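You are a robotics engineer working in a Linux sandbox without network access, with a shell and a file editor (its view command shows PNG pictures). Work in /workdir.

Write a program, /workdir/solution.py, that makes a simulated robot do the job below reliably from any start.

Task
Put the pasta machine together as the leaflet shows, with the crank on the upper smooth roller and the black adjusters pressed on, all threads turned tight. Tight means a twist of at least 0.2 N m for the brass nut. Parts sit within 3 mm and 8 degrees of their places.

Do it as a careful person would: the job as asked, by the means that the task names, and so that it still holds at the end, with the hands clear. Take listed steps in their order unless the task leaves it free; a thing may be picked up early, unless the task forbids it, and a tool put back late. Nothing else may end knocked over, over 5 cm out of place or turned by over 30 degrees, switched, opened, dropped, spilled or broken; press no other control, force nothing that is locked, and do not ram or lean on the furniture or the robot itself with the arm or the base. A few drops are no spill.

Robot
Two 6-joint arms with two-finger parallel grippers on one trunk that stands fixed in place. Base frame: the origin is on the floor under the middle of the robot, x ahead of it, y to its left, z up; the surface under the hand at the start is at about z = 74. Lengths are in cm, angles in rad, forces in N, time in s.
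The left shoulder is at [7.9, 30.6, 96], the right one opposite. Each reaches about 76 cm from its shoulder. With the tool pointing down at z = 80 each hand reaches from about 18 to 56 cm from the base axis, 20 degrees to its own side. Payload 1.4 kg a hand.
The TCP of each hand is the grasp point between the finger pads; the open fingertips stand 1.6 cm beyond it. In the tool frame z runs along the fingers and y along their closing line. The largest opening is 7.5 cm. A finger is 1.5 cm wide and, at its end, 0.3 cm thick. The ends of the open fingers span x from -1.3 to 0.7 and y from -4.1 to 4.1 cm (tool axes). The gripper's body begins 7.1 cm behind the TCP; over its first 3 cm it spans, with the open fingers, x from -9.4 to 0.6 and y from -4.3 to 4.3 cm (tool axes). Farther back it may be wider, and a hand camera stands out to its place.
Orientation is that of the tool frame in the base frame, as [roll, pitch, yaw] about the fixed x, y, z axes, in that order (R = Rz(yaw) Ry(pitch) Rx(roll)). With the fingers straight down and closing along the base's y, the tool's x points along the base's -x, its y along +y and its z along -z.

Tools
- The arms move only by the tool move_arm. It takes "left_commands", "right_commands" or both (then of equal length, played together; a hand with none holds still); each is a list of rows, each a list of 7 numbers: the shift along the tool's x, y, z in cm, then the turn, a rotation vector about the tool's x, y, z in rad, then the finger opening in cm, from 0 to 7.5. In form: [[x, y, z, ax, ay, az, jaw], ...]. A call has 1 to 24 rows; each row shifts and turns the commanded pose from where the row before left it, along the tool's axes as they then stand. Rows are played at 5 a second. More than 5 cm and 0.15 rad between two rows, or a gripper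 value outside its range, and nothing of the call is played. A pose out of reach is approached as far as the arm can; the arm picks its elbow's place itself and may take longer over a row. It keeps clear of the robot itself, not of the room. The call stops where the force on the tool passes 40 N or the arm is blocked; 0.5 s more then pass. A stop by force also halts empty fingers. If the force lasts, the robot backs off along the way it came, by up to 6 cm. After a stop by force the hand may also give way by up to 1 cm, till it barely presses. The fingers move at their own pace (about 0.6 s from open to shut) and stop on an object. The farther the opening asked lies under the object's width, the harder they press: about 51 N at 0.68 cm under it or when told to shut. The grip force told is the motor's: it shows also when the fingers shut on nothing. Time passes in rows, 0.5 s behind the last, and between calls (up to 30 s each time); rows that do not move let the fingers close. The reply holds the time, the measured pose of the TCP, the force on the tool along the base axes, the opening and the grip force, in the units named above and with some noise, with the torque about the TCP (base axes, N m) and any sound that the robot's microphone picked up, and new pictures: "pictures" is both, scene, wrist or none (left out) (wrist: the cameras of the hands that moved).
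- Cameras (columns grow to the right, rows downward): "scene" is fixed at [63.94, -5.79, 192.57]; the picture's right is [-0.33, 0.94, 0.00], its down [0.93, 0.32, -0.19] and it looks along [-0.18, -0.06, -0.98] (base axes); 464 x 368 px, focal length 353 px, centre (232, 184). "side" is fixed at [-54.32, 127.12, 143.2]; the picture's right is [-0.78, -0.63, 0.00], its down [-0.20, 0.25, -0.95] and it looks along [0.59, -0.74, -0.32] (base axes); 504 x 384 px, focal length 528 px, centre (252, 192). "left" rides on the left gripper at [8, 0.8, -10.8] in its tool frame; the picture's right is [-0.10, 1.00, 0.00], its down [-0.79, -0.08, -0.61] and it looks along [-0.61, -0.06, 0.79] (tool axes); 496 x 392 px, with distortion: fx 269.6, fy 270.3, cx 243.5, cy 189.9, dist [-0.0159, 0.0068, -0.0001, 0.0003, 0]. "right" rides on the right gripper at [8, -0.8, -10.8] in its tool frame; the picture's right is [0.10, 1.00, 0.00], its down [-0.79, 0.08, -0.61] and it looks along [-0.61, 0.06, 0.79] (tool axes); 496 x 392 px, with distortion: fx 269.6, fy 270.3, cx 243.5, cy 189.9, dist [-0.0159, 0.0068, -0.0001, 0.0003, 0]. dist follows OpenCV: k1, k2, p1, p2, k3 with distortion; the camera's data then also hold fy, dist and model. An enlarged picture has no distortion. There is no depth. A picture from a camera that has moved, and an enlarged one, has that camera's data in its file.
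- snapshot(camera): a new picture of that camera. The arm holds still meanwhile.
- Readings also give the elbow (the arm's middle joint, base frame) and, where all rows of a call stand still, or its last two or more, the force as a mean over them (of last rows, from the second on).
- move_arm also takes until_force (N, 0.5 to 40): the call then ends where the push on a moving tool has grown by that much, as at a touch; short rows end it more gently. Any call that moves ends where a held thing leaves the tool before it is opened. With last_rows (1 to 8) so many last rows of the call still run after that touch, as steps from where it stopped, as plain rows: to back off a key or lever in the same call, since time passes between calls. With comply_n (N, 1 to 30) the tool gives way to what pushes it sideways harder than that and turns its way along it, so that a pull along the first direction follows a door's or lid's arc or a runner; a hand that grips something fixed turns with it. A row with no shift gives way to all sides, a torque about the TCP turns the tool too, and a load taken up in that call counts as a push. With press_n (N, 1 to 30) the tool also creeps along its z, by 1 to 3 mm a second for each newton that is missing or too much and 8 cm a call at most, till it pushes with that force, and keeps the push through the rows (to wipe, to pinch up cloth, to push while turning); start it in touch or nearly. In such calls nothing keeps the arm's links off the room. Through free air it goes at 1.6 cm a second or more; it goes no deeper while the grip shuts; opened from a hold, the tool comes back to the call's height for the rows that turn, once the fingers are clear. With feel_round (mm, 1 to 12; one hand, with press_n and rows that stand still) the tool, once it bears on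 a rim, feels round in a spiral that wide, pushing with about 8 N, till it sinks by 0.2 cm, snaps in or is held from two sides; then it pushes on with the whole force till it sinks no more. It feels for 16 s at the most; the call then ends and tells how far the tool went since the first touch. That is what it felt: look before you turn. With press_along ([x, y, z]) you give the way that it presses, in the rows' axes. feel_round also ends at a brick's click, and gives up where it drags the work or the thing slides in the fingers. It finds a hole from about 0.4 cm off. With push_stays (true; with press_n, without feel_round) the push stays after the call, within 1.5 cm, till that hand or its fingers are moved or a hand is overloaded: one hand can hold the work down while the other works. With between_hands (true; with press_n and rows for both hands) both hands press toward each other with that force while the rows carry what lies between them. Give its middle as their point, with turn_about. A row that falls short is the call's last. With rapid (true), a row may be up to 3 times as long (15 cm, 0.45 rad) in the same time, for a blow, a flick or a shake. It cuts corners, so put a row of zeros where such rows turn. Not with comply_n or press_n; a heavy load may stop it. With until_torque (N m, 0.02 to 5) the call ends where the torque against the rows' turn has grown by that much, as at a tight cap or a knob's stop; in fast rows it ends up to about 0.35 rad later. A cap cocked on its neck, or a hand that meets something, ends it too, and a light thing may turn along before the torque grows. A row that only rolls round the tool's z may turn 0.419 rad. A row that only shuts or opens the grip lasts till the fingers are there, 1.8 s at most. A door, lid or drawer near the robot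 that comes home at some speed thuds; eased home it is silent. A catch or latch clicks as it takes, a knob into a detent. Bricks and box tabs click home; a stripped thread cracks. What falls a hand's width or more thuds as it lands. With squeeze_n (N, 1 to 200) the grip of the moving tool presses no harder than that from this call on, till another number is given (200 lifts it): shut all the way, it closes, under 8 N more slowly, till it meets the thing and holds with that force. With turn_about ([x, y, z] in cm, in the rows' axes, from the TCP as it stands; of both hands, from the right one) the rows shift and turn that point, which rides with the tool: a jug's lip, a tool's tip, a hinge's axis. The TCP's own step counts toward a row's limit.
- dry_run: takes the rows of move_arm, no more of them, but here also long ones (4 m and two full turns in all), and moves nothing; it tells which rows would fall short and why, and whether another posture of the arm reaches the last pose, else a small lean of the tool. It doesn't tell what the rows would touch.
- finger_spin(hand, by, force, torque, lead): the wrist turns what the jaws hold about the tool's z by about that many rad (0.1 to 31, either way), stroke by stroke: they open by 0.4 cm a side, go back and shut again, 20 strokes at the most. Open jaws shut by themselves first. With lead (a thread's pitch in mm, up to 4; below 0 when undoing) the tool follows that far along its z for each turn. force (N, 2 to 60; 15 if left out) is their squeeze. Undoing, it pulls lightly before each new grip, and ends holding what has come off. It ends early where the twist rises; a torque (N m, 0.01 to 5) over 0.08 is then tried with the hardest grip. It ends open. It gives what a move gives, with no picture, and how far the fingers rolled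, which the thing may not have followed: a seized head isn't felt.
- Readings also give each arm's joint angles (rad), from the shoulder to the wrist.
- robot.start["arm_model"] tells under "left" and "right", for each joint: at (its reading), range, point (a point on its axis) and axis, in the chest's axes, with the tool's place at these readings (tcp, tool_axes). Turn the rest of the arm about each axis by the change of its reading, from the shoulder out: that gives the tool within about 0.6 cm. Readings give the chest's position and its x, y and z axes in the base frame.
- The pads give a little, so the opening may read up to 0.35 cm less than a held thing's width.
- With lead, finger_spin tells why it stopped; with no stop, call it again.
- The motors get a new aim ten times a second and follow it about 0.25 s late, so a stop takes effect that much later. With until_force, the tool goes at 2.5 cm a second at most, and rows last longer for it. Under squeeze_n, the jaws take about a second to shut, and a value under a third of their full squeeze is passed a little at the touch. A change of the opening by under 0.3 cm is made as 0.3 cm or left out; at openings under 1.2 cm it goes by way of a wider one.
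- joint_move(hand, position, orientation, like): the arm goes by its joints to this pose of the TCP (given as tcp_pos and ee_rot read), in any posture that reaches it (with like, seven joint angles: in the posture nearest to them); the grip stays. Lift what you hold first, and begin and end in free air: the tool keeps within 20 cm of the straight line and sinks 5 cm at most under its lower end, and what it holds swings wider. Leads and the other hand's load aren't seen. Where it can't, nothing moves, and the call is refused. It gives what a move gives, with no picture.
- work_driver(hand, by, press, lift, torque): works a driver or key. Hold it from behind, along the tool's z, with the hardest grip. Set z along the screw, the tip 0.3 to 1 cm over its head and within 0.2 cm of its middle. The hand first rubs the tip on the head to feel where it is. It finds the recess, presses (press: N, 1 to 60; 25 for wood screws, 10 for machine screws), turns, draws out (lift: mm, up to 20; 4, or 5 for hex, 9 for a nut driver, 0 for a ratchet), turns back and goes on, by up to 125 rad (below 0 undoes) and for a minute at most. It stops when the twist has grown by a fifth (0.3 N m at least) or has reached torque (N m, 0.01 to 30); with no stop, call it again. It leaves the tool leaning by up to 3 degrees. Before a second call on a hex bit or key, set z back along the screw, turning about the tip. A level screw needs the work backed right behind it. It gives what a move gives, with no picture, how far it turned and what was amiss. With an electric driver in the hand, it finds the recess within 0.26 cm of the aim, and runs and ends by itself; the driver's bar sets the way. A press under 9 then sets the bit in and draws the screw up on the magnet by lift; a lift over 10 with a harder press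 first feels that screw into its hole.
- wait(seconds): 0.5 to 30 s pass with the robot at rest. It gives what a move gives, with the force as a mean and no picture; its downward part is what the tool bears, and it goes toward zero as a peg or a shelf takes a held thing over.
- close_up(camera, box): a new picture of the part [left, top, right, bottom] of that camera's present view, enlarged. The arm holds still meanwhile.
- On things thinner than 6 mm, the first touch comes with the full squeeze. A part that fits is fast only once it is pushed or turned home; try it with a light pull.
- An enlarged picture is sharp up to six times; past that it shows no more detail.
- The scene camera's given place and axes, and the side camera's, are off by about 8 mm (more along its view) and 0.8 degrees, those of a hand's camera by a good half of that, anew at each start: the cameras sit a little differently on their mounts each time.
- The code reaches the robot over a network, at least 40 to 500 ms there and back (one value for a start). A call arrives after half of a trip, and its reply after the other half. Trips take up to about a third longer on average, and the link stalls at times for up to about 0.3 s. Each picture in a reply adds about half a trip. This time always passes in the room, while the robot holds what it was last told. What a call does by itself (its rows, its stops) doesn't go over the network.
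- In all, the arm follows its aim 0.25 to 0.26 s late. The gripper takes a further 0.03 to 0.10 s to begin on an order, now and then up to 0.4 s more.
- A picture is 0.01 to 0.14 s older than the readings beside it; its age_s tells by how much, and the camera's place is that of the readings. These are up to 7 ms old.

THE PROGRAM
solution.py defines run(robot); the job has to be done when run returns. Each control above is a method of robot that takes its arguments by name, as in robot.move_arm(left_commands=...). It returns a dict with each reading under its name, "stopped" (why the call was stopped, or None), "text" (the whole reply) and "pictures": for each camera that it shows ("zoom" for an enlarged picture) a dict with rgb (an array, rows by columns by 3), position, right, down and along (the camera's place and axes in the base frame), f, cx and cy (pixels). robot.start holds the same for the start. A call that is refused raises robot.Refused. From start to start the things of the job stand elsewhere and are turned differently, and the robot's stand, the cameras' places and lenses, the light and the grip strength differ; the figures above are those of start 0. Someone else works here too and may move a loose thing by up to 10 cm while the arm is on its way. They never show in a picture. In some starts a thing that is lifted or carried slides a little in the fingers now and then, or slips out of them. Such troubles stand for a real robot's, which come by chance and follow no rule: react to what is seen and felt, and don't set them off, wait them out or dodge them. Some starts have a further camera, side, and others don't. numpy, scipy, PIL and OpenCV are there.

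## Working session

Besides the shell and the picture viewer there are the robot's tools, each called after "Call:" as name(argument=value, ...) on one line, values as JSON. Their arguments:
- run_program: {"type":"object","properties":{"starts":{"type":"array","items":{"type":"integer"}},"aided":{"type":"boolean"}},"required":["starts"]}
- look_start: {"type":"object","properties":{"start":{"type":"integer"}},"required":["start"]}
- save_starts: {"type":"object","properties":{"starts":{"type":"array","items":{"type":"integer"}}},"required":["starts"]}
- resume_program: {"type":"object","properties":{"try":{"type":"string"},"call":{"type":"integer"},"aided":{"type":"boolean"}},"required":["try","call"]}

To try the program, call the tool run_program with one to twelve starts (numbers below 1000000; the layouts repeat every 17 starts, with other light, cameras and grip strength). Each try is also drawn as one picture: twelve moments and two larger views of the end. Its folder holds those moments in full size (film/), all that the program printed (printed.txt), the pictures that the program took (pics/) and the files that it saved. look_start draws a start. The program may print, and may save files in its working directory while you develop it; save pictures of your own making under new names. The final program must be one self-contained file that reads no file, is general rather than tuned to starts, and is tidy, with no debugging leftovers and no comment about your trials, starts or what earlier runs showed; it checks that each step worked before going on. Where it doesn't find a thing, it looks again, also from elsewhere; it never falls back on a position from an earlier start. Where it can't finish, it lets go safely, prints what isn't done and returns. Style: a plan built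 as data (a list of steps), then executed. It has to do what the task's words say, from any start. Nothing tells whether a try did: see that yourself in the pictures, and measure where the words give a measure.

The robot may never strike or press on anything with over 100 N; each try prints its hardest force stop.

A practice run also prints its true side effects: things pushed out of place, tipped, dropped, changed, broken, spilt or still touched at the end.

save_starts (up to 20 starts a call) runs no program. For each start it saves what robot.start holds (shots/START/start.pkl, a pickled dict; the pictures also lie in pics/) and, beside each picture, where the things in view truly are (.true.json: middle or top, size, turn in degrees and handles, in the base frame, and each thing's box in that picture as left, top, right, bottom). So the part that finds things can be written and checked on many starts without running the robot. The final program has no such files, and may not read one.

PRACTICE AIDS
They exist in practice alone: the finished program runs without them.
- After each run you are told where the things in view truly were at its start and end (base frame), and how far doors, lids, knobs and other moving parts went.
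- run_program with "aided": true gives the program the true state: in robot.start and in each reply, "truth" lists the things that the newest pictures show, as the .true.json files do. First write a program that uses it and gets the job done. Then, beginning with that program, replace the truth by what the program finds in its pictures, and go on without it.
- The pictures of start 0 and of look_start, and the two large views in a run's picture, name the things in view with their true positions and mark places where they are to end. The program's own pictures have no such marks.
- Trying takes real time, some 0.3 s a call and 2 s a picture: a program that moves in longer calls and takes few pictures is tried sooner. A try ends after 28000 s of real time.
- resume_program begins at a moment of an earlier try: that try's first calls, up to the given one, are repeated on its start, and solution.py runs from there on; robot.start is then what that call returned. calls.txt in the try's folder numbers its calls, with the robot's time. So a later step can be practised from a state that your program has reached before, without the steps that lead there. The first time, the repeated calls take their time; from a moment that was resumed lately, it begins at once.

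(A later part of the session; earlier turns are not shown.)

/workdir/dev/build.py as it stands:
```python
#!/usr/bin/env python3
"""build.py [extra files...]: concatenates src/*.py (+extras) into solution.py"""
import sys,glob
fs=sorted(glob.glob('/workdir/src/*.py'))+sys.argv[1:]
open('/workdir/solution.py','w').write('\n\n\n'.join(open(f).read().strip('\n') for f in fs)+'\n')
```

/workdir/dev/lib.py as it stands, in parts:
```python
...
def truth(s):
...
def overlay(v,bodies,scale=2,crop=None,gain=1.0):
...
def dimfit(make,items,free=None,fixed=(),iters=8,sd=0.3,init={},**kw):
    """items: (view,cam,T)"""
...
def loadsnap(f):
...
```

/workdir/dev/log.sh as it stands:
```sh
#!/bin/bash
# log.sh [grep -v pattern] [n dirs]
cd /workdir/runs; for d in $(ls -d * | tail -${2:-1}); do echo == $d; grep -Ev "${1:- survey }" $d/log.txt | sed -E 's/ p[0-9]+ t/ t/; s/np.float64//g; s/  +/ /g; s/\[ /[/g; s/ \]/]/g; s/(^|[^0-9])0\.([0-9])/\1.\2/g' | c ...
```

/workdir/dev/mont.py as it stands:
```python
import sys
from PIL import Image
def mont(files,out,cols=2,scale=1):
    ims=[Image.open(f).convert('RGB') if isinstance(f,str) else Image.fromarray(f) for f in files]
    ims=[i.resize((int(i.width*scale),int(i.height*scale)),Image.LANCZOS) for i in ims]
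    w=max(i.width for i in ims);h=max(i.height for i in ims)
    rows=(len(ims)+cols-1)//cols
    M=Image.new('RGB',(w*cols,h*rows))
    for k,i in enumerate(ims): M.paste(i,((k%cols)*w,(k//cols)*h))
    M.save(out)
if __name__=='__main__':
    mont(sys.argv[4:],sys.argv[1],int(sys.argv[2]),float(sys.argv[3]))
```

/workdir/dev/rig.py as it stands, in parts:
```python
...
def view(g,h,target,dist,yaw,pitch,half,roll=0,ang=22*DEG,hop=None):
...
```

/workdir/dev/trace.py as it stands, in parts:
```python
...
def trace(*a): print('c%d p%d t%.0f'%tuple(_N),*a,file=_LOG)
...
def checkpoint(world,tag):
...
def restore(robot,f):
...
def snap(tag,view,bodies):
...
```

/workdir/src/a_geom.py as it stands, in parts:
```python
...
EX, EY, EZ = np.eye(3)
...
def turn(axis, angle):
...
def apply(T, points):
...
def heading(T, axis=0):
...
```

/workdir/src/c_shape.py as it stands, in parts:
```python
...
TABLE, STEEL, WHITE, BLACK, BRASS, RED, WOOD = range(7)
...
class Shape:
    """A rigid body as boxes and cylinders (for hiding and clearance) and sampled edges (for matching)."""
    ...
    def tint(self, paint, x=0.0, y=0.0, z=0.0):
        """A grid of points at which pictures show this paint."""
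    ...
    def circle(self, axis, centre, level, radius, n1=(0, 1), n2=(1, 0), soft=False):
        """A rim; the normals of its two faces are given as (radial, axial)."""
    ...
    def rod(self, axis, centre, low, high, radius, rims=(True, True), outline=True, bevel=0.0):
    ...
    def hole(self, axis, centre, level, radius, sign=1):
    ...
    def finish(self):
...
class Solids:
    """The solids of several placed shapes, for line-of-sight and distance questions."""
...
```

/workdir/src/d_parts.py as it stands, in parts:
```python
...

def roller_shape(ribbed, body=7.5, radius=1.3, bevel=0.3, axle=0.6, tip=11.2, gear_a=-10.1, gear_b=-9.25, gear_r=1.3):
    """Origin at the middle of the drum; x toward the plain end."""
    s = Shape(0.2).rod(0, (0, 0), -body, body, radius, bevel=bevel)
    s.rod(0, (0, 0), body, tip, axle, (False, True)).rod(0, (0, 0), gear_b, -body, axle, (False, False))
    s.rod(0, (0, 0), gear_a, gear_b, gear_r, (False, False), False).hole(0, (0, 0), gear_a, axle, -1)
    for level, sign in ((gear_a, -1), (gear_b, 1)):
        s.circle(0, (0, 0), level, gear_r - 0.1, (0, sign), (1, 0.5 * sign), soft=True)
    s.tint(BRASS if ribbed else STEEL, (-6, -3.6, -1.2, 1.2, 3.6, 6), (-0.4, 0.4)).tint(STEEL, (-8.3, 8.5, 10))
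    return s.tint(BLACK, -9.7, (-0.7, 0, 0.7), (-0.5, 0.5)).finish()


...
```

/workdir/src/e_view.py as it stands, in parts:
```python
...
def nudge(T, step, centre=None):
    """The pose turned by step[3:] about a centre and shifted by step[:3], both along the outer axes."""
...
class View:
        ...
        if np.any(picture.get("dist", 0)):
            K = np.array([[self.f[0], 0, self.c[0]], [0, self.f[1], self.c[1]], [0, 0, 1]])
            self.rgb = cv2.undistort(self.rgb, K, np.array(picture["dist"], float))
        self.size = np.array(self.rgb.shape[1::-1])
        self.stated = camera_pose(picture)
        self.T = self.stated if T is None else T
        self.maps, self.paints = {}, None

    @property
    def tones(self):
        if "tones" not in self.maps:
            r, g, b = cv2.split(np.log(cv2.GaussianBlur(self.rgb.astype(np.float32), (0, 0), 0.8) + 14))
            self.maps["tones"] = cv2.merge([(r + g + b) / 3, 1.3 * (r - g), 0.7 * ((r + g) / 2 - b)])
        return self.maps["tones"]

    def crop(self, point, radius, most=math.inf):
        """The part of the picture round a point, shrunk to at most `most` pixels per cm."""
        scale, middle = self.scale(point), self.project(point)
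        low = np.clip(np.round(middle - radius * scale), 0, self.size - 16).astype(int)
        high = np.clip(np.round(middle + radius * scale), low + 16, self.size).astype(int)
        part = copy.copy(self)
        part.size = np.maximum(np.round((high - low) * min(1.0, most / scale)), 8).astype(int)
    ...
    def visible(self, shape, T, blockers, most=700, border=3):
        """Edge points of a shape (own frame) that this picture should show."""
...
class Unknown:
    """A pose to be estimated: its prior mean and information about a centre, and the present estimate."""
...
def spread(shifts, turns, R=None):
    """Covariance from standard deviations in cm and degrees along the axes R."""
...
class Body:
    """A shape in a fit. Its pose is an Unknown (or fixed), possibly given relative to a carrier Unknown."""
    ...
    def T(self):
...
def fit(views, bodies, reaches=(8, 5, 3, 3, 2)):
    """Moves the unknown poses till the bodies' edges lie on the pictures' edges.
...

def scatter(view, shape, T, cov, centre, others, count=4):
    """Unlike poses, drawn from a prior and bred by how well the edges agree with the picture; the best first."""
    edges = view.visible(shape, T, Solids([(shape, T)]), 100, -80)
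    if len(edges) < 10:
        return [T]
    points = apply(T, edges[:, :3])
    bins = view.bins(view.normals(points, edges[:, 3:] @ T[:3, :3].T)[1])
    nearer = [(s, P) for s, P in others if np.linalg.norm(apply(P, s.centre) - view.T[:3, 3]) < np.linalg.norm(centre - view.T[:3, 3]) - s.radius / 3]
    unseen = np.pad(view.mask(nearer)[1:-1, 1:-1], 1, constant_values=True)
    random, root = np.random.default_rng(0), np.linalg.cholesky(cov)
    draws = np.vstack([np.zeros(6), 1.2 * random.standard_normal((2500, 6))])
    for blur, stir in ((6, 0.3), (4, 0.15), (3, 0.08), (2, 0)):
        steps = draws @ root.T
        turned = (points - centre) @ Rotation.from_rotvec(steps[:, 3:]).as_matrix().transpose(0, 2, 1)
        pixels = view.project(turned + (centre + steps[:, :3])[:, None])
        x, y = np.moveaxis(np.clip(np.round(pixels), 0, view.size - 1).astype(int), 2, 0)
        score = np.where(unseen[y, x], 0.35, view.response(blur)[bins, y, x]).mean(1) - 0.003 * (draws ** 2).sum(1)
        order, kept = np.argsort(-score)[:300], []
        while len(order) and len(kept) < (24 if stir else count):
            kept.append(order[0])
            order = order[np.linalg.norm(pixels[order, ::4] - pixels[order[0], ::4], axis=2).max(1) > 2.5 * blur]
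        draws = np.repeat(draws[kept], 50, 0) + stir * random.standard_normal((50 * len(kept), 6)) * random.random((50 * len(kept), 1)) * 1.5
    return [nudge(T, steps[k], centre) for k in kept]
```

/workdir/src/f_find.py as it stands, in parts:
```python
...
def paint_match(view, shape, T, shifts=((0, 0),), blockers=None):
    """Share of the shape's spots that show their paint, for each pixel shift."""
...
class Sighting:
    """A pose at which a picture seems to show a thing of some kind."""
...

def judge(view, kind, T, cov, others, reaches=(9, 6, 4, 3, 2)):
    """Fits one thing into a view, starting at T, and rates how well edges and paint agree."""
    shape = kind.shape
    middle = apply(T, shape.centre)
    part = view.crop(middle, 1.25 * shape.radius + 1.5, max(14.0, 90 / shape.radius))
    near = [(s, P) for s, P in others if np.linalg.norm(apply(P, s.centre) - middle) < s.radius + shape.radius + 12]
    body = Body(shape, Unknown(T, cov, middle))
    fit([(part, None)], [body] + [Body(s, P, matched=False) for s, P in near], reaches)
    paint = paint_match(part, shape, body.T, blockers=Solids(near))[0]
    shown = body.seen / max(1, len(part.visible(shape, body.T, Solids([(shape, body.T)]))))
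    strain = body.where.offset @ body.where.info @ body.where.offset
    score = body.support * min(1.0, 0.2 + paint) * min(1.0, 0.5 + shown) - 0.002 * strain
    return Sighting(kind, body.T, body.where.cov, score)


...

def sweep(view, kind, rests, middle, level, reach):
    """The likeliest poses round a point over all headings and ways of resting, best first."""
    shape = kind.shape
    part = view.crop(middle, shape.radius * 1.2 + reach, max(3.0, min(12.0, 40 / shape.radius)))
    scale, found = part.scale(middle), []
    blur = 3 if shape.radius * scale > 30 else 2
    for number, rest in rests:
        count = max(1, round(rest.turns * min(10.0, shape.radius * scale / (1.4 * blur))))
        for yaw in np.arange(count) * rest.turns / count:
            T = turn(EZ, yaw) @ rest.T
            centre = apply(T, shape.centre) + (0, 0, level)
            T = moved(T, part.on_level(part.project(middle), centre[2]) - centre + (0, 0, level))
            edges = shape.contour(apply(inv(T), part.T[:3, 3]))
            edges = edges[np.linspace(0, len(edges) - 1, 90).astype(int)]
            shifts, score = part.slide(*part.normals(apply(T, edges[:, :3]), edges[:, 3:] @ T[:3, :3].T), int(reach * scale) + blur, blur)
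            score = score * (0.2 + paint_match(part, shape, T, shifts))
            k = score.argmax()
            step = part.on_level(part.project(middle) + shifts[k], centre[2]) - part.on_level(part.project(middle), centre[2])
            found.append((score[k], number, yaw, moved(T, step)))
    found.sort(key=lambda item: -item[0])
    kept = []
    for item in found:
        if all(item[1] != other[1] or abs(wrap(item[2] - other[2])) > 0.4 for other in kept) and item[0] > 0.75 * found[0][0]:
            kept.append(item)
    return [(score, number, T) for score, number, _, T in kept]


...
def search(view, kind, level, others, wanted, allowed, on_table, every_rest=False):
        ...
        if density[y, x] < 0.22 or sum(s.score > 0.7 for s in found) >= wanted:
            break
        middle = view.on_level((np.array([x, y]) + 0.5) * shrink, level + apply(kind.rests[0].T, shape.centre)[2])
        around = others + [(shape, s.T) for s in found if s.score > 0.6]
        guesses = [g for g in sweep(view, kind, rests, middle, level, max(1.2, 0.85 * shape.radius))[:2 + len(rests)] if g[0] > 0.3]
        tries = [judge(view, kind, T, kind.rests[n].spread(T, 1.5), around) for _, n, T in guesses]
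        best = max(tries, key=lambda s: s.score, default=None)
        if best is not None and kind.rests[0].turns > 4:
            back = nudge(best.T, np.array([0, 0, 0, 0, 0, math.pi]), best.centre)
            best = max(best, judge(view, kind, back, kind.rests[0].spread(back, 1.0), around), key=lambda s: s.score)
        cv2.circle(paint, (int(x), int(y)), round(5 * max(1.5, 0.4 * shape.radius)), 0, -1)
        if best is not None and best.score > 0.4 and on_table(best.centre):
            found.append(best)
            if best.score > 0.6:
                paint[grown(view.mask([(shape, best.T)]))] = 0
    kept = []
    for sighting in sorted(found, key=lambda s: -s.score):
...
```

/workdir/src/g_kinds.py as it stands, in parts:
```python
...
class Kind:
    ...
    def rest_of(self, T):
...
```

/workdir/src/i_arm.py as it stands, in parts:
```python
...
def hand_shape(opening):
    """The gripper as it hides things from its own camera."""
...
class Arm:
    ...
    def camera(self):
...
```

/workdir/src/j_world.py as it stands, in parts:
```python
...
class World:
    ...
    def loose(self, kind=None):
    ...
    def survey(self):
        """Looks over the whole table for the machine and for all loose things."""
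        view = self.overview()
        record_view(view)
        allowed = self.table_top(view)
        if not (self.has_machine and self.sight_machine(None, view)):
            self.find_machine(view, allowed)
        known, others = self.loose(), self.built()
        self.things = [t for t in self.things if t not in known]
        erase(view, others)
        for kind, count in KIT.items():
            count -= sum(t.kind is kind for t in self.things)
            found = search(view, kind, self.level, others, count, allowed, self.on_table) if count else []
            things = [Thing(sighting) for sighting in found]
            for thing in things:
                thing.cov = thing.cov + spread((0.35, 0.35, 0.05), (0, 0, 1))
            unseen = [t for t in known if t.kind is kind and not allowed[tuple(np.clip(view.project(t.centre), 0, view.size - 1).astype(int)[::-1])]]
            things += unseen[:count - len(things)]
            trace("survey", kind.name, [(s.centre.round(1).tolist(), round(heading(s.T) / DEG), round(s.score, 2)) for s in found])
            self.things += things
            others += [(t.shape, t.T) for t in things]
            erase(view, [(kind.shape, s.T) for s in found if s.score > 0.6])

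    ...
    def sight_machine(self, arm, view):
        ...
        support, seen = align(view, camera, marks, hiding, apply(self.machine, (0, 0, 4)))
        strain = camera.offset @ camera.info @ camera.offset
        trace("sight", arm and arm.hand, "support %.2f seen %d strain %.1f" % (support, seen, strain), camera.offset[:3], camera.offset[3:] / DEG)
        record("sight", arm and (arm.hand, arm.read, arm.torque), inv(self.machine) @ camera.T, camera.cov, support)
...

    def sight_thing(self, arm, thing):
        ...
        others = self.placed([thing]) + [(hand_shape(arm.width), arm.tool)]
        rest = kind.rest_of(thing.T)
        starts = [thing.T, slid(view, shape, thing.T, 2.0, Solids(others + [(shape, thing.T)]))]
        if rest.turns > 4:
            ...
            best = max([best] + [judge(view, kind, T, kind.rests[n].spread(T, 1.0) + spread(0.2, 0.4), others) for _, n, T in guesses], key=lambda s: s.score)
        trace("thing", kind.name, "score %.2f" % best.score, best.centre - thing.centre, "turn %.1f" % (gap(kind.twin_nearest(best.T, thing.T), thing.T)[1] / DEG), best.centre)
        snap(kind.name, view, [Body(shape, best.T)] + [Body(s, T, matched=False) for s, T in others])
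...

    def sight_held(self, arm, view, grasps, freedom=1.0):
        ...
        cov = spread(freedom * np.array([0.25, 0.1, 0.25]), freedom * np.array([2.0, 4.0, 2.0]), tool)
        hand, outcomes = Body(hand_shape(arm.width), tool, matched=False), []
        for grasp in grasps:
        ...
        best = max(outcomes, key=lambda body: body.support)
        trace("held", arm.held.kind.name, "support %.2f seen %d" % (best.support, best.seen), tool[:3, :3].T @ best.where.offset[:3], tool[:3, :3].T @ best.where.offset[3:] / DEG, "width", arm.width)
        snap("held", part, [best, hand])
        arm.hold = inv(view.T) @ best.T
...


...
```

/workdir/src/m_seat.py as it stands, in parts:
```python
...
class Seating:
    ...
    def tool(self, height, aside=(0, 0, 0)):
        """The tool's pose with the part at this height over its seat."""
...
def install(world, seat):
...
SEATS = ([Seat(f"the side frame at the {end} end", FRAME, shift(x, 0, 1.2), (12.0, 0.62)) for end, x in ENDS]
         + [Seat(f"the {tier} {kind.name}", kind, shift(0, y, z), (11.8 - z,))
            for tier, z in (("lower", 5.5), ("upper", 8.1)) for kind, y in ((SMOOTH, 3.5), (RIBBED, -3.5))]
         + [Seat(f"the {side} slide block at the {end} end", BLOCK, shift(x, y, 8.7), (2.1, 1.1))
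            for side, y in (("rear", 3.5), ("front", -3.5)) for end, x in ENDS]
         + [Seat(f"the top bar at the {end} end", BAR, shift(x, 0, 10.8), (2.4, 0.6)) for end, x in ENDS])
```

View /tmp/m.png

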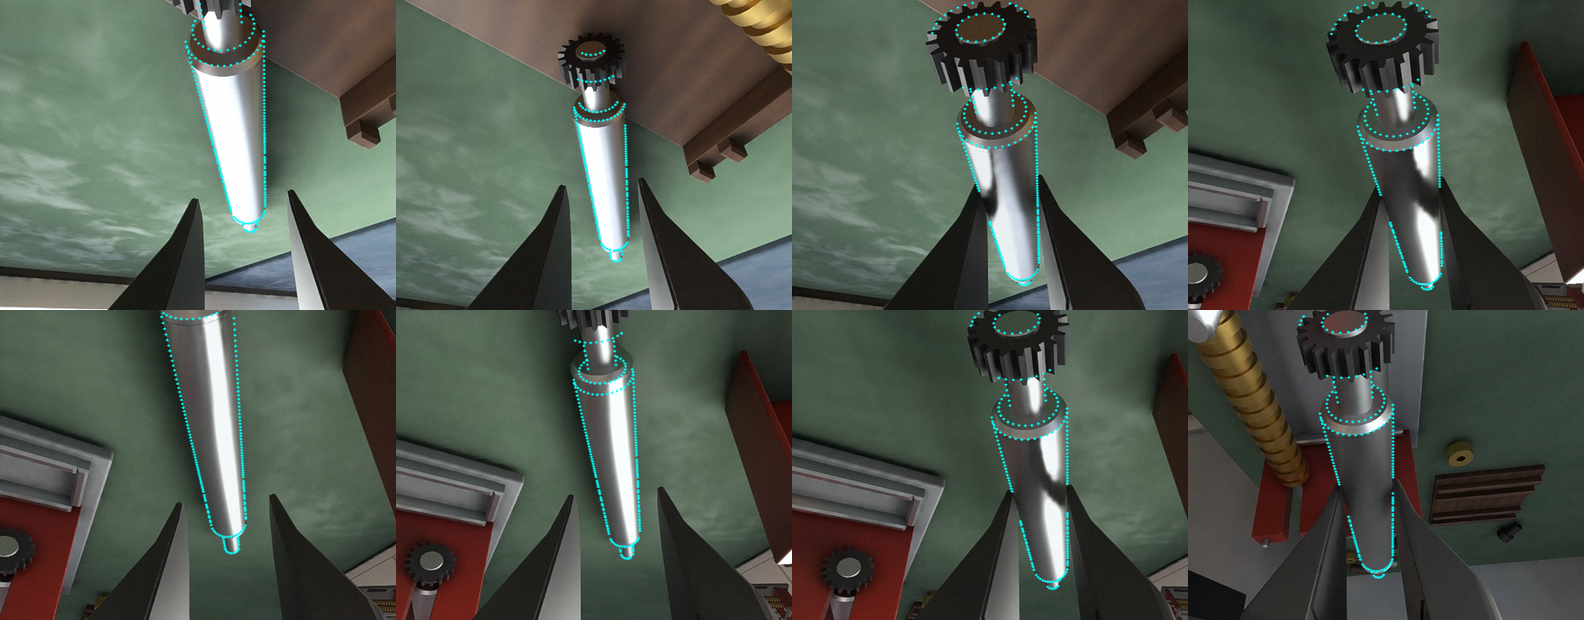

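```bash
cd /workdir/dev; cat > /tmp/t.py <<'E'
from lib import *
names=['0003_smooth_roller','0005_smooth_roller','0010_held','0013_held','0020_smooth_roller','0022_smooth_roller','0027_held','0029_held']
Ts=pickle.load(open('/tmp/T.pkl','rb'))
def shape(body=7.5, radius=1.25, bevel=0.25, axle=0.55, tip=11.2, gear_a=-10.1, gear_b=-9.25, gear_r=1.3, end_r=.55,bev2=.25):
    s = Shape(0.1).rod(0, (0, 0), -body+bev2, body-bev2, radius,(False,False))
    for sg in (-1,1):
        s.circle(0,(0,0),sg*body,radius-bevel,(0,sg),(1,sg)).circle(0,(0,0),sg*(body-bev2),radius,(1,sg),(1,0))
    s.rod(0, (0, 0), body, tip, axle, (False, True)).rod(0, (0, 0), gear_b, -body, axle, (False, False))
    s.rod(0, (0, 0), gear_a, gear_b, gear_r, (False, False), False).hole(0, (0, 0), gear_a, end_r, -1)
    return s.finish()
S=shape()
for rep in range(3):
    items=[];hands=[]
    for k,n in enumerate(names):
        v,B=loadsnap('/workdir/runs/020_start20/ov/%s.pkl'%n); T=Ts[k]; others=[(x.shape,x.T) for x in B[1:]]
        cov=spread((.5,.2,.3),(0.1,1.5,1.5),turn(EZ,heading(T))); c=apply(T,S.centre); R=[]
        for P in scatter(v,S,T,cov,c,others,8):
            u=Unknown(T,cov,c); u.T=P; bb=Body(S,u); fit([(v,None)],[bb]+B[1:],(5,4,3,2)); R.append(bb)
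        best=max(R,key=lambda r:r.support); Ts[k]=best.T; print('%.2f'%best.support,best.T[:3,3],end='; ')
        items.append((v,Unknown(v.T,spread(1,4)),best.T))
    print()
    S=dimfit(shape,items,fixed=('body','gear_r','gear_b'),iters=10,sd=.1)
ims=[overlay(v,[Body(S,T)],2)[:500,250:800] for v,c,T in items]
mont([ims[i] for i in (1,2,3,5,6,7)],'/tmp/m.png',3,.9)
E
python3 - < /tmp/t.py
```

```text
0.73 [61.491 47.629 74.995]; 0.76 [61.668 47.631 74.718]; 0.73 [61.704 47.439 78.478]; 0.68 [58.538 17.79  78.194]; 0.84 [57.636 17.242 75.108]; 0.69 [57.622 17.164 75.071]; 0.71 [57.553 17.54  77.981]; 0.78 [47.407 -2.104 86.338]; 
shape radius=1.24(1), bevel=0.18(1), axle=0.58(1), tip=11.18(8), gear_a=-10.07(3), end_r=0.54(1), bev2=0.22(1)
0.82 [61.371 47.503 75.325]; 0.75 [61.594 47.576 74.918]; 0.89 [61.616 47.377 78.6  ]; 0.81 [58.477 17.879 78.244]; 0.85 [57.622 17.285 75.205]; 0.81 [57.535 17.357 75.3  ]; 0.84 [57.494 17.649 78.084]; 0.88 [47.424 -2.044 86.482]; 
shape radius=1.22(1), bevel=0.20(5), axle=0.57(1), tip=11.17(8), gear_a=-10.03(3), end_r=0.54(1), bev2=0.22(1)
0.84 [61.226 47.374 75.467]; 0.75 [61.47  47.468 75.079]; 0.88 [61.534 47.312 78.694]; 0.81 [58.435 17.97  78.354]; 0.83 [57.584 17.376 75.352]; 0.83 [57.468 17.494 75.467]; 0.84 [57.444 17.749 78.182]; 0.88 [47.441 -1.931 86.582]; 
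shape radius=1.21(1), bevel=0.18(1), axle=0.57(1), tip=11.18(8), gear_a=-10.02(3), end_r=0.53(1), bev2=0.21(1)
```

View /tmp/m.png

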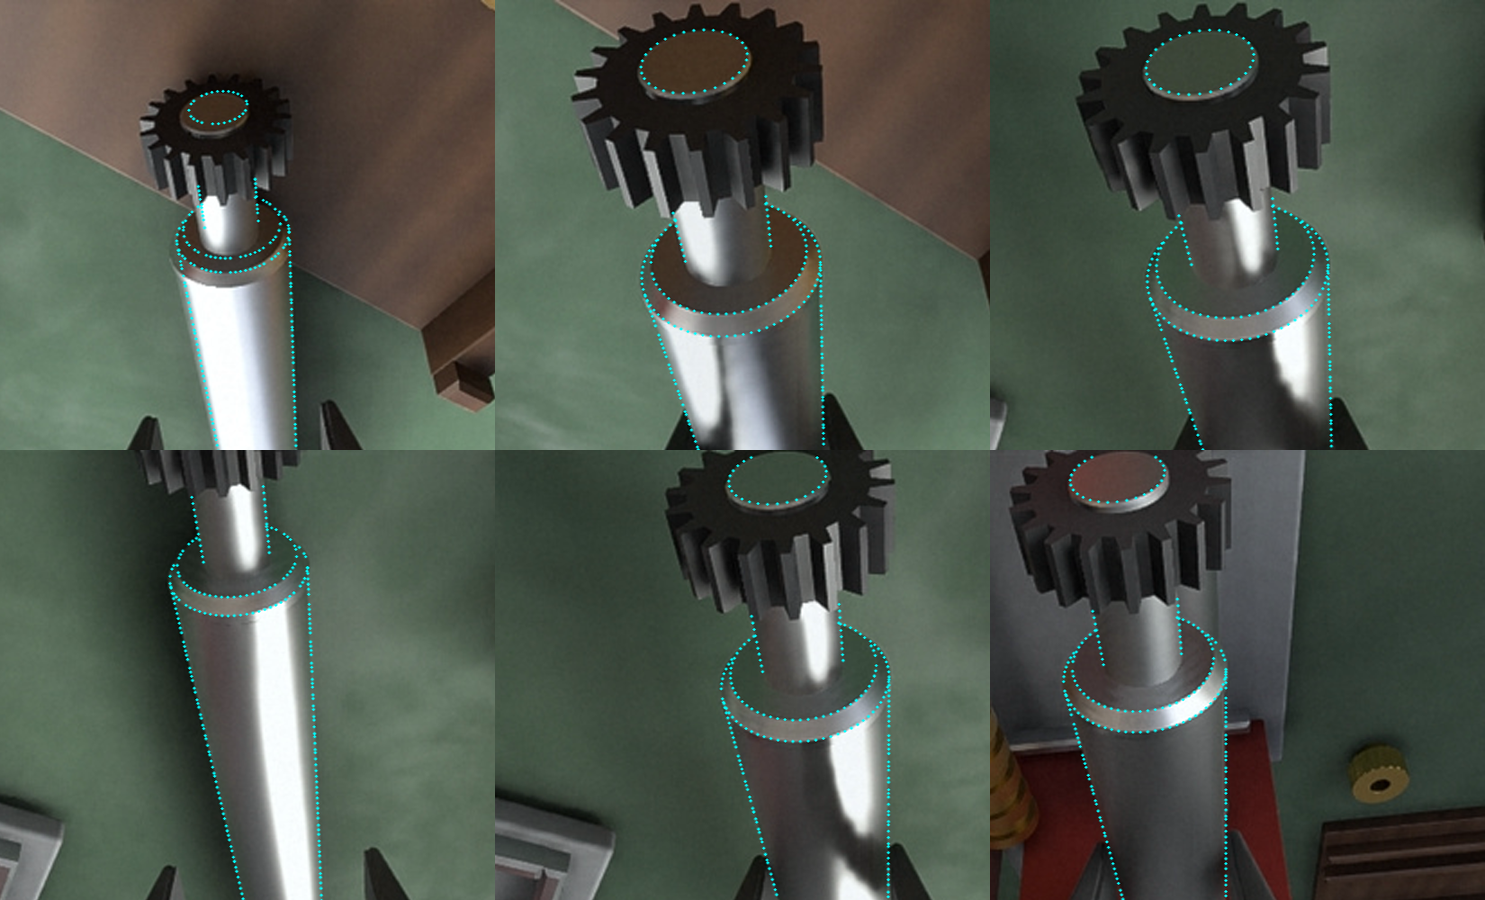

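```bash
cd /workdir/dev; python3 - <<'E'
from lib import *
import collections
C=collections.defaultdict(collections.Counter)
for L in range(17):
    for t in truth(L): C[t['name']][(t['centre'][2],t['tilt'])]+=1
for k,v in C.items(): print(k,dict(v))
E
cd ..; python3 - <<'E'
p='src/d_parts.py'; s=open(p).read()
s=s.replace("body=7.5, radius=1.3, bevel=0.3, axle=0.6, tip=11.2, gear_a=-10.1, gear_b=-9.25, gear_r=1.3):","body=7.5, radius=1.25, bevel=0.2, axle=0.58, tip=11.2, gear_a=-10.08, gear_b=-9.25, gear_r=1.3):")
old=s[s.index("    s.rod(0, (0, 0), gear_a, gear_b, gear_r, (False, False), False)"):s.index("    s.tint(BRASS if ribbed")]
s=s.replace(old,"    s.rod(0, (0, 0), gear_a, gear_b, gear_r, (False, False), False).hole(0, (0, 0), gear_a, axle - 0.04, -1)\n    for level, sign in ((gear_a + 0.08, -1), (gear_b, 1)):\n        s.circle(0, (0, 0), level, gear_r - 0.1, (0, sign), (1, 0.5 * sign), soft=True)\n")
open(p,'w').write(s)
E
```

```text
brass nut {(74.9, 0): 17}
crank handle {(75.0, 90): 17}
gear guard {(79.4, 0): 17}
machine base {(80.6, 0): 17}
ribbed roller {(76.6, 0): 31, (75.3, 0): 3}
side frame {(79.9, 0): 34}
slide block {(75.0, 0): 68}
smooth roller {(76.6, 0): 24, (75.5, 2): 3, (75.5, 3): 1, (75.5, 5): 1, (75.3, 0): 3, (75.3, 48): 1, (75.4, 1): 1}
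top bar {(75.1, 0): 18, (76.3, 7): 2, (76.3, 0): 11, (75.8, 25): 1, (75.9, 0): 1, (76.1, 12): 1}
```

```bash
cd /workdir; python3 - <<'E'
p='src/f_find.py'; s=open(p).read()
old=s[s.index('def judge'):s.index('def sweep')]
new='''def locate(view, shape, T, cov, centre, others, widely=True):
    """The best fit of one shape among others that may hide it, given a prior round T."""
    hiding, bodies = [Body(s, P, matched=False) for s, P in others], []
    for start in [T] + (scatter(view, shape, T, cov, centre, others) if widely else []):
        body = Body(shape, Unknown(T, cov, centre))
        body.where.T = start
        fit([(view, None)], [body] + hiding, (9, 6, 4, 3, 2) if start is T else (5, 4, 3, 2))
        bodies.append(body)
    return max(bodies, key=lambda body: body.support - 0.003 * body.where.strain)


def judge(view, kind, T, cov, others, widely=False):
    """Fits one thing into a view, starting at T, and rates how well edges and paint agree."""
    shape = kind.shape
    middle = apply(T, shape.centre)
    part = view.crop(middle, 1.4 * shape.radius + 1.5 + 1.5 * widely, max(14.0 + 12 * widely, 90 / shape.radius))
    near = [(s, P) for s, P in others if np.linalg.norm(apply(P, s.centre) - middle) < s.radius + shape.radius + 12]
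    body = locate(part, shape, T, cov, middle, near, widely)
    paint = paint_match(part, shape, body.T, blockers=Solids(near))[0]
    shown = body.seen / max(1, len(part.visible(shape, body.T, Solids([(shape, body.T)]))))
    score = body.support * min(1.0, 0.2 + paint) * min(1.0, 0.5 + shown) - 0.002 * body.where.strain
    return Sighting(kind, body.T, body.where.cov, score)


'''
s=s.replace(old,new); open(p,'w').write(s)
p='src/e_view.py'; s=open(p).read()
s=s.replace('''    @property
    def pivot(self):''','''    @property
    def strain(self):
        return self.offset @ self.info @ self.offset

    @property
    def pivot(self):''')
s=s.replace("def scatter(view, shape, T, cov, centre, others, count=4):","def scatter(view, shape, T, cov, centre, others, count=6):")
s=s.replace('''    if len(edges) < 10:
        return [T]
    points = apply(T, edges[:, :3])
    bins''','''    if len(edges) < 10:
        return []
    points = apply(T, edges[:, :3])
    bins''')
open(p,'w').write(s)
p='src/j_world.py'; s=open(p).read()
old=s[s.index("        rest = kind.rest_of(thing.T)\n"):s.index('        trace("thing"')]
new='''        cov = thing.cov + spread((0.35, 0.35, 0.2), (0.4, 0.4, 3.0))
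        best = judge(view, kind, thing.T, cov, others, True)
        if kind.rest_of(thing.T).turns > 4:
            best = max(best, judge(view, kind, reversed_pose(best.T, best.centre), cov, others, True), key=lambda s: s.score)
        if best.score < kind.sure:
            guesses = sweep(view, kind, list(enumerate(kind.rests)), thing.centre, self.level, 2.5)[:3]
            best = max([best] + [judge(view, kind, T, kind.rests[n].spread(T, 1.0, 6.0) + spread(0.2, 0.4), others, True) for _, n, T in guesses], key=lambda s: s.score)
'''
s=s.replace(old,new)
s=s.replace("thing.cov = thing.cov + spread((0.35, 0.35, 0.05), (0, 0, 1))","thing.cov = thing.cov + kind.rest_of(thing.T).spread(thing.T, 0.35, 1.0)")
s=s.replace("strain = camera.offset @ camera.info @ camera.offset\n","strain = camera.strain\n")
old=s[s.index("        hand, outcomes = Body(hand_shape(arm.width)"):s.index('        trace("held"')]
new='''        hand = [(hand_shape(arm.width), tool)]
        best = max((locate(part, shape, tool @ grasp, cov, tool[:3, 3], hand) for grasp in grasps), key=lambda body: body.support)
'''
s=s.replace(old,new).replace('snap("held", part, [best, hand])','snap("held", part, [best, Body(*hand[0], matched=False)])')
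open(p,'w').write(s)
p='src/f_find.py'; s=open(p).read()
s=s.replace("back = nudge(best.T, np.array([0, 0, 0, 0, 0, math.pi]), best.centre)","back = reversed_pose(best.T, best.centre)")
s=s.replace("def locate(",'''def reversed_pose(T, centre):
    return nudge(T, np.array([0, 0, 0, 0, 0, math.pi]), centre)


def locate(''')
open(p,'w').write(s)
E
cat > /tmp/x.py <<'E'
def main(robot):
    world=restore(robot,'/workdir/runs/019_start20/state_82.pkl')
    for t in world.loose(): t.cov=t.cov+t.kind.rest_of(t.T).spread(t.T,0.1,1.0)
    for seat in SEATS[4:]:
        trace('=====',seat.name); install(world,seat); checkpoint(world,seat.name)
E
python3 dev/build.py dev/trace.py /tmp/x.py
```

```text
(no output)
```

Call:
resume_program(try="019_start20", call=207)

```text
start 20: the program ran to its end; ended at 698 s after 203 calls; force stops 0; side effects: none; picture: runs/021_start20/film.png
truly, at the start (base frame, cm): machine base middle [57.3, 5.9, 80.6], turned -92.0 degrees; smooth roller middle [44.0, 38.6, 76.6], turned -85.0 degrees; ribbed roller middle [50.5, 39.1, 76.6], turned -85.0 degrees; smooth roller middle [63.4, 46.7, 75.5], turned 43.0 degrees; ribbed roller middle [37.5, 38.0, 76.6], turned -85.0 degrees; slide block middle [40.6, 24.5, 75.0], turned -6.0 degrees; slide block middle [45.8, 10.5, 75.0], turned -22.0 degrees; side frame middle [60.2, -20.1, 79.9], turned -93.0 degrees; top bar middle [43.3, -20.8, 76.3], turned -88.0 degrees; slide block middle [44.4, -9.0, 75.0], turned 2.0 degrees; slide block middle [44.4, 19.4, 75.0], turned -94.0 degrees; side frame middle [59.9, -27.0, 79.9], turned -93.0 degrees; top bar middle [41.9, -26.8, 76.3], turned -103.0 degrees; gear guard middle [66.6, 26.5, 79.4], turned 119.0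 degrees; crank handle middle [40.8, 1.5, 75.0], turned -90.0 degrees; brass nut middle [56.2, -12.5, 74.9], turned -134.0 degrees
truly, at the end (base frame, cm): machine base middle [45.2, 1.8, 80.6], turned -94.0 degrees; smooth roller middle [48.6, -0.9, 79.5], turned -94.0 degrees; ribbed roller middle [41.7, -0.2, 82.1], turned -94.0 degrees; smooth roller middle [48.6, -0.7, 82.1], turned -94.0 degrees; ribbed roller middle [41.6, -0.2, 79.5], turned -94.0 degrees; slide block middle [49.2, 8.1, 83.6], turned 86.0 degrees; slide block middle [48.1, -8.6, 83.6], turned 86.0 degrees; side frame middle [45.7, 8.3, 80.3], turned -94.0 degrees; top bar middle [44.6, -8.3, 85.8], turned -94.0 degrees; slide block middle [42.2, 8.5, 83.6], turned -94.0 degrees; slide block middle [41.1, -8.0, 83.6], turned -94.0 degrees; side frame middle [44.6, -8.3, 80.3], turned -94.0 degrees; top bar middle [45.7, 8.3, 85.8], turned -94.0 degrees; gear guard middle [66.6, 26.5, 79.4], turned 119.0 degrees; crank handle middle [42.3, -45.5, 75.0], turned 150.0 degrees; brass nut middle [56.2, -12.5, 74.9], turned -134.0 degrees
```

```bash
cd /workdir; dev/log.sh | cut -c1-150
```

```text
== 021_start20
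c0 t0 ===== the upper smooth roller
c3 t362 thing smooth roller score .81 [-.12 .47 -.85] turn 1.5 [61.77 47.93 75.28]
c3 t362 pick left smooth roller off .96 1.5 room -.12 margin .49
c5 t365 thing smooth roller score .81 [.04 -.12 -.03] turn .2 [61.81 47.81 75.24]
c5 t365 pick left smooth roller off .13 .2 room .19 margin .51
c10 t373 held smooth roller support .77 seen 180 [.02 -.06 -.02] [.07 -.25 -.36] width 2.55
c13 t382 sight left support .77 seen 262 strain 1.0 [-.02 .02 -.02] [.09 .06 -.06]
c13 t382 held smooth roller support .81 seen 167 [.09 0. -.02] [.03 .86 .05] width 2.55
c16 t386 lower 2.2 [0. 0. 0.] -> [-.04 -.07 2.05] [-.28 .07 .14] [-.2, -.8, -1.9]
c17 t388 lower .0 [-.04 -.07 0.] -> [-.07 -.01 .05] [-.08 .04 .01] [-.1, .3, -1.3]
c18 t390 lower -1.3 [-.07 -.01 0.] -> [-.13 .08 -.1] [-.03 -0. .08] [-1.3, 1.5, 9.3]
c22 t394 inspect smooth roller support .86 seen 131 [-.03 -.02 .1] [-0. -.03 -.01] sd [.02 .15 .09]
c22 t394 CHECKPOINT the upper smooth roller real 37 cpu 4
c22 t394 ===== the upper ribbed roller
c24 t399 thing ribbed roller score .55 [-.35 .32 .47] turn 1.2 [48.9 40.1 76.63]
c24 t399 pick left ribbed roller off .67 1.2 room 1.15 margin .45
c29 t408 held ribbed roller support .82 seen 180 [-.11 -.03 -.05] [.15 .35 .18] width 2.55
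c31 t413 sight left support .77 seen 219 strain 2.6 [.05 .04 .02] [.03 -.12 .08]
c31 t413 held ribbed roller support .84 seen 179 [-0. -0. .01] [.02 -.05 .06] width 2.55
c34 t418 lower 2.2 [0. 0. 0.] -> [-.16 .02 2.27] [.05 .04 .21] [1.2, -.6, -1.7]
c35 t420 lower .0 [-.16 .02 0.] -> [-.18 -.03 .4] [-.18 .16 .08] [.3, -.4, 1.9]
c36 t422 lower -1.3 [-.18 -.03 0.] -> [-.12 .02 .25] [.24 .05 .01] [-1.3, -2.2, 12.6]
c40 t426 inspect ribbed roller support .77 seen 190 [-.11 .04 .13] [.01 .39 .36] sd [.03 .05 .16]
c40 t426 CHECKPOINT the upper ribbed roller real 69 cpu 6
c40 t426 ===== the rear slide block at the guard end
c42 t430 thing slide block score .90 [-.1 .14 -.02] turn 1.1 [39.36 25.11 75.09]
c42 t430 pick left slide block off .18 1.1 room 1.04 margin .58
c47 t438 held slide block support .76 seen 157 [-.05 -.05 .05] [.3 .48 -.16] width 2.3
c49 t443 sight left support .79 seen 295 strain 1.5 [-.03 -.07 -0.] [-.05 .02 -0.]
c49 t443 held slide block support .80 seen 122 [.01 0. 0.] [-.07 -.67 -0.] width 2.3
c51 t447 lower .6 [0. 0. 0.] -> [-.01 -.13 1.01] [-.19 .14 .01] [-.7, -.5, .8]
c52 t448 lower -.4 [-.01 -.13 0.] -> [-.1 -.16 -.05] [-.25 -.06 .08] [-.1, .4, 5.4]
c53 t450 lower -1.3 [-.1 -.16 0.] -> [.01 -.13 -.03] [.15 -.12 .05] [.7, -.4, 11.0]
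c57 t454 inspect slide block support .89 seen 145 [-.02 -.08 .01] [1.25 -.18 -.09] sd [.14 .07 .15]
c57 t454 CHECKPOINT the rear slide block at the guard end real 96 cpu 7
c57 t454 ===== the rear slide block at the crank end
c59 t458 thing slide block score .53 [-.13 -.02 -.1] turn .2 [47.04 25.52 75.]
c59 t458 pick left slide block off .17 .2 room .82 margin .81
c65 t467 held slide block support .77 seen 153 [.02 -.06 .01] [.11 -.42 .02] width 2.3
c67 t472 sight left support .78 seen 165 strain .2 [.02 .01 .01] [.01 -.01 .02]
c67 t472 held slide block support .80 seen 133 [0. -.01 -0.] [.02 -.03 0.] width 2.3
c70 t476 lower 2.6 [0. 0. 0.] -> [-.02 -.12 2.57] [-.16 .03 -.08] [.1, -.6, 1.2]
c71 t478 lower .6 [-.01 -.06 0.] -> [-.07 .08 .43] [-.02 .06 .19] [.1, -.6, .4]
c72 t480 lower -1.3 [-.07 .08 0.] -> [.13 .09 .07] [.32 .1 -.5] [-1.4, .9, 11.5]
c76 t484 inspect slide block support .89 seen 114 [.04 -.04 0.] [1.99 -.09 -.07] sd [.17 .06 .1]
c76 t484 CHECKPOINT the rear slide block at the crank end real 124 cpu 9
c76 t484 ===== the front slide block at the guard end
c79 t493 thing slide block score .78 [-.08 -.29 -.09] turn 1.1 [52.88 -40.65 75.01]
c79 t493 pick right slide block off .31 1.1 room .88 margin .96
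c85 t501 held slide block support .64 seen 163 [-.1 .02 -.07] [.1 .25 -.22] width 2.27
c87 t507 sight right support .58 seen 500 strain .9 [.05 -.04 .01] [-.01 -.04 -.04]
c87 t507 held slide block support .66 seen 137 [-0. -.01 .01] [.04 -.28 -.04] width 2.27
c90 t512 lower .6 [0. 0. 0.] -> [-.06 -.24 1.93] [-.06 .53 .15] [.8, 2.8, 3.7]
c91 t514 lower 2.6 [.22 0. 0.] -> [.21 -.03 2.8] [.13 .28 -0.] [-3.0, -3.4, -1.5]
c92 t516 lower .6 [.22 0. 0.] -> [.28 -.21 1.99] [.05 .36 .07] [-1.4, .7, 8.4]
c93 t517 lower 2.6 [.11 .19 0.] -> [.1 .15 2.69] [.21 .48 .12] [-3.0, -3.0, -1.4]
c94 t519 lower .6 [.11 .19 0.] -> [.17 .06 2.22] [.21 .37 .05] [-.6, 1.5, 10.4]
c95 t520 lower 2.6 [-.11 .19 0.] -> [-.21 .35 2.77] [.24 .39 .07] [-2.1, -1.9, -.7]
c96 t522 lower .6 [-.11 .19 0.] -> [-.05 .3 2.21] [.52 .76 -.06] [1.6, 2.4, 2.7]
c97 t523 lower 2.6 [-.22 0. 0.] -> [-.08 .31 2.79] [.33 .42 -.44] [-1.7, -4.4, -2.1]
c98 t526 lower .6 [-.22 0. 0.] -> [.02 .18 2.23] [.32 .46 -.22] [.4, .9, 10.7]
c99 t526 lower 2.6 [-.11 -.19 0.] -> [.07 .24 2.83] [.36 .29 -.55] [-3.0, -2.6, -1.2]
c100 t529 lower .6 [-.11 -.19 0.] -> [.04 .12 2.21] [.5 .47 .01] [-.5, -.4, 6.3]
c101 t530 lower 2.6 [.11 -.19 0.] -> [.17 -.05 2.41] [-.01 .35 -.04] [-2.5, -3.7, -.9]
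c102 t532 lower .6 [.11 -.19 0.] -> [.26 -.32 1.35] [-.27 -.2 .05] [-1.0, -.8, 5.7]
c103 t534 lower -.4 [.26 -.32 0.] -> [.23 -.29 1.32] [.36 .62 -.07] [1.5, 2.0, 3.8]
c104 t535 lower 1.6 [.48 -.32 0.] -> [.38 -.33 1.69] [.14 .37 -.05] [-2.6, -3.1, -2.0]
c105 t537 lower -.4 [.48 -.32 0.] -> [.38 -.28 1.33] [.24 .37 .05] [-.6, 1.0, 9.7]
c106 t538 lower 1.6 [.37 -.13 0.] -> [.45 -.31 1.58] [-.23 -.23 .06] [-3.1, -2.5, -.4]
c107 t540 lower -.4 [.37 -.13 0.] -> [.38 -.29 1.33] [.01 .26 .09] [-.8, 1.2, 11.2]
c108 t541 lower 1.6 [.15 -.13 0.] -> [.35 -.37 1.53] [-.26 -.22 .13] [-3.8, -3.8, -.2]
c109 t543 lower -.4 [.15 -.13 0.] -> [.34 -.31 1.34] [-.19 -.17 -.01] [-1.7, .2, 9.2]
c110 t544 lower 1.6 [.04 -.32 0.] -> [.39 -.29 1.48] [-.28 -.17 -.36] [-2.0, -2.1, -.2]
c111 t546 lower -.4 [.04 -.32 0.] -> [.29 -.33 1.34] [.04 -.27 -.3] [-1.1, -.4, 8.6]
c112 t548 lower 1.6 [.15 -.51 0.] -> [.36 -.3 1.36] [.08 -.19 -.27] [1.6, 1.6, -.7]
c113 t550 lower -.4 [.15 -.51 0.] -> [.23 -.35 1.36] [.42 .27 -.21] [.4, -.6, 11.6]
c114 t550 lower 1.6 [.37 -.51 0.] -> [.26 -.38 1.78] [.25 .31 -.12] [-.3, 1.0, .2]
c115 t553 lower -.4 [.37 -.51 0.] -> [.23 -.35 1.35] [.61 .73 0.] [-.8, .9, 10.9]
c116 t554 lower 1.6 [.63 -.11 0.] -> [.59 -.31 1.59] [-.27 .31 .14] [-3.2, -3.1, -.6]
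c117 t556 lower -.4 [.63 -.11 0.] -> [.57 -.3 1.32] [-.03 .38 .12] [-1.4, 1.1, 10.2]
c118 t557 lower 1.6 [.41 .07 0.] -> [.64 -.28 1.46] [-.42 -.13 .1] [-3.1, -2.7, .0]
c119 t559 lower -.4 [.41 .07 0.] -> [.61 -.29 1.33] [-.39 -.12 .07] [-1.3, 1.1, 10.3]
c120 t560 lower 1.6 [.12 .07 0.] -> [.58 -.33 1.53] [-.98 -.8 -.08] [-3.3, -4.3, -.6]
c121 t563 lower -.4 [.12 .07 0.] -> [.45 -.38 1.35] [-.36 -.46 .15] [-1.8, .3, 10.1]
c122 t564 lower 1.6 [-.1 -.11 0.] -> [.51 -.31 1.53] [-.86 -.97 -.24] [-2.3, -3.9, -1.0]
c123 t566 lower -.4 [-.1 -.11 0.] -> [.37 -.34 1.37] [-.07 -.46 -.14] [-1.6, -.4, 12.0]
c124 t567 lower 1.6 [-.15 -.4 0.] -> [.07 -.32 1.58] [-.15 -.05 -.5] [-3.1, -3.7, -1.2]
c125 t570 lower -.4 [-.15 -.4 0.] -> [-.08 -.33 .15] [-.18 .12 -.23] [.5, 1.1, 6.0]
c126 t572 lower -1.3 [-.08 -.33 0.] -> [-.16 -.42 .13] [.45 .14 .18] [-.6, -.3, 7.9]
c130 t576 inspect slide block support .90 seen 146 [.01 -.06 .03] [1.36 .45 -.31] sd [.17 .05 .12]
c130 t576 CHECKPOINT the front slide block at the guard end real 251 cpu 10
c130 t576 ===== the front slide block at the crank end
c133 t583 thing slide block score .53 [-.18 .01 -.02] turn 1.6 [43.16 19.95 75.09]
c133 t583 pick left slide block off .19 1.6 room .96 margin .99
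c139 t592 held slide block support .76 seen 164 [.09 -.06 .09] [.03 .09 -.15] width 2.27
c141 t597 sight left support .74 seen 352 strain 2.9 [-.06 .01 -.05] [.07 .15 -.01]
c141 t597 held slide block support .83 seen 139 [-0. -0. -.01] [-.04 .14 .02] width 2.27
c144 t602 lower .6 [0. 0. 0.] -> [-.02 -.11 1.34] [-.14 .33 .06] [-.8, -1.4, 9.2]
c145 t604 lower -.4 [-.02 -.11 0.] -> [-.07 -.03 1.31] [.2 -.27 .08] [-.9, .0, 12.0]
c146 t605 lower 1.6 [.2 -.11 0.] -> [-.08 -.05 1.64] [.03 -.02 .38] [-3.4, 3.6, -.7]
c147 t607 lower -.4 [.2 -.11 0.] -> [.05 -.07 .09] [-.2 .13 .24] [-.6, 1.8, 4.5]
c148 t609 lower -1.3 [.05 -.07 0.] -> [.05 -.03 .06] [-.13 .16 -.02] [-2.0, -1.0, 10.5]
c152 t613 inspect slide block support .93 seen 145 [-.04 -.03 .04] [1.28 .17 .16] sd [.15 .06 .12]
c152 t613 CHECKPOINT the front slide block at the crank end real 291 cpu 11
c152 t613 ===== the top bar at the guard end
c155 t620 thing top bar score .90 [-.06 .15 .36] turn 2.1 [41.65 -26.24 76.3]
c155 t620 pick right top bar off .40 2.1 room .63 margin .68
c161 t630 held top bar support .86 seen 217 [.08 .04 .07] [-.14 -.05 .09] width 1.5
c163 t635 sight right support .83 seen 194 strain .1 [.01 -.03 0.] [-.01 .01 .02]
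c163 t635 held top bar support .93 seen 202 [-.04 .01 .03] [.18 -.08 -.12] width 1.5
c166 t640 lower .9 [0. 0. 0.] -> [-.13 -.01 1.14] [.36 .12 .02] [-.4, 1.3, -.3]
c167 t642 lower -.9 [-.13 -.01 0.] -> [-.09 .11 -.09] [.53 .34 -.05] [-1.4, 1.3, 5.5]
c168 t644 lower -1.3 [-.09 .11 0.] -> [-.09 .12 -.08] [.58 .33 -.07] [-.7, 1.5, 9.3]
c172 t648 inspect top bar support .92 seen 232 [-.01 .08 -.1] [-.12 -.09 0.] sd [.11 .04 .08]
c172 t648 CHECKPOINT the top bar at the guard end real 326 cpu 13
c172 t648 ===== the top bar at the crank end
c174 t653 thing top bar score .94 [.04 .11 .25] turn 2.9 [42.98 -20.25 76.29]
c174 t653 pick right top bar off .29 2.9 room .57 margin 1.05
c180 t662 held top bar support .92 seen 233 [0. .03 .05] [.12 -.28 -.11] width 1.52
c182 t665 sight right support .68 seen 197 strain 1.6 [.05 -.02 .01] [0. -.12 -.04]
c182 t665 held top bar support .92 seen 231 [-.01 .01 .02] [.05 -.29 -.04] width 1.52
c185 t670 lower .9 [0. 0. 0.] -> [.01 -.13 2.34] [.09 .39 .03] [.8, .2, 11.8]
c186 t672 lower 2.9 [.22 0. 0.] -> [.31 -.2 2.68] [-.34 .02 -.2] [-3.6, -.9, -1.8]
c187 t673 lower .9 [.22 0. 0.] -> [.28 -.2 2.33] [.1 .22 .08] [-.3, 1.2, 11.3]
c188 t675 lower 2.9 [.11 .19 0.] -> [.18 .01 3.08] [-.13 .06 .11] [-3.0, -2.4, -1.1]
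c189 t677 lower .9 [.11 .19 0.] -> [.19 -.04 2.32] [-.05 .02 .09] [.0, .0, 11.7]
c190 t679 lower 2.9 [-.11 .19 0.] -> [.13 .09 3.09] [-.19 .07 -.05] [-1.1, -2.0, -.8]
c191 t681 lower .9 [-.11 .19 0.] -> [0. .21 1.27] [-0. .2 0.] [.1, -.7, .2]
c192 t683 lower -.9 [0. .21 0.] -> [-.03 .24 1.03] [.42 .35 -.04] [.6, .5, 12.6]
c193 t684 lower 1.1 [.22 .21 0.] -> [.1 .21 1.19] [.15 .3 -.01] [-2.6, .2, -1.5]
c194 t686 lower -.9 [.22 .21 0.] -> [.08 .25 1.04] [.85 .68 .12] [-.1, 2.1, 11.7]
c195 t687 lower 1.1 [.11 .4 0.] -> [.09 .22 1.27] [.12 .36 .04] [-2.8, -1.2, -1.0]
c196 t689 lower -.9 [.11 .4 0.] -> [.07 .24 1.02] [.32 .48 -.01] [-.7, 1.9, 13.7]
c197 t690 lower 1.1 [-.11 .4 0.] -> [.08 .18 1.21] [-.34 .08 .02] [-3.0, -1.0, -.6]
c198 t692 lower -.9 [-.11 .4 0.] -> [.04 .18 -.09] [-.4 .06 -.06] [-1.3, -.3, 4.8]
c199 t694 lower -1.3 [.04 .18 0.] -> [-.01 .17 -.17] [-.04 .18 -.04] [1.2, .7, 11.7]
c203 t698 inspect top bar support .92 seen 257 [.02 .07 -.16] [.15 -.77 -.02] sd [.08 .05 .12]
c203 t698 CHECKPOINT the top bar at the crank end real 408 cpu 15
c203 t698 END real 408 cpu 15
```

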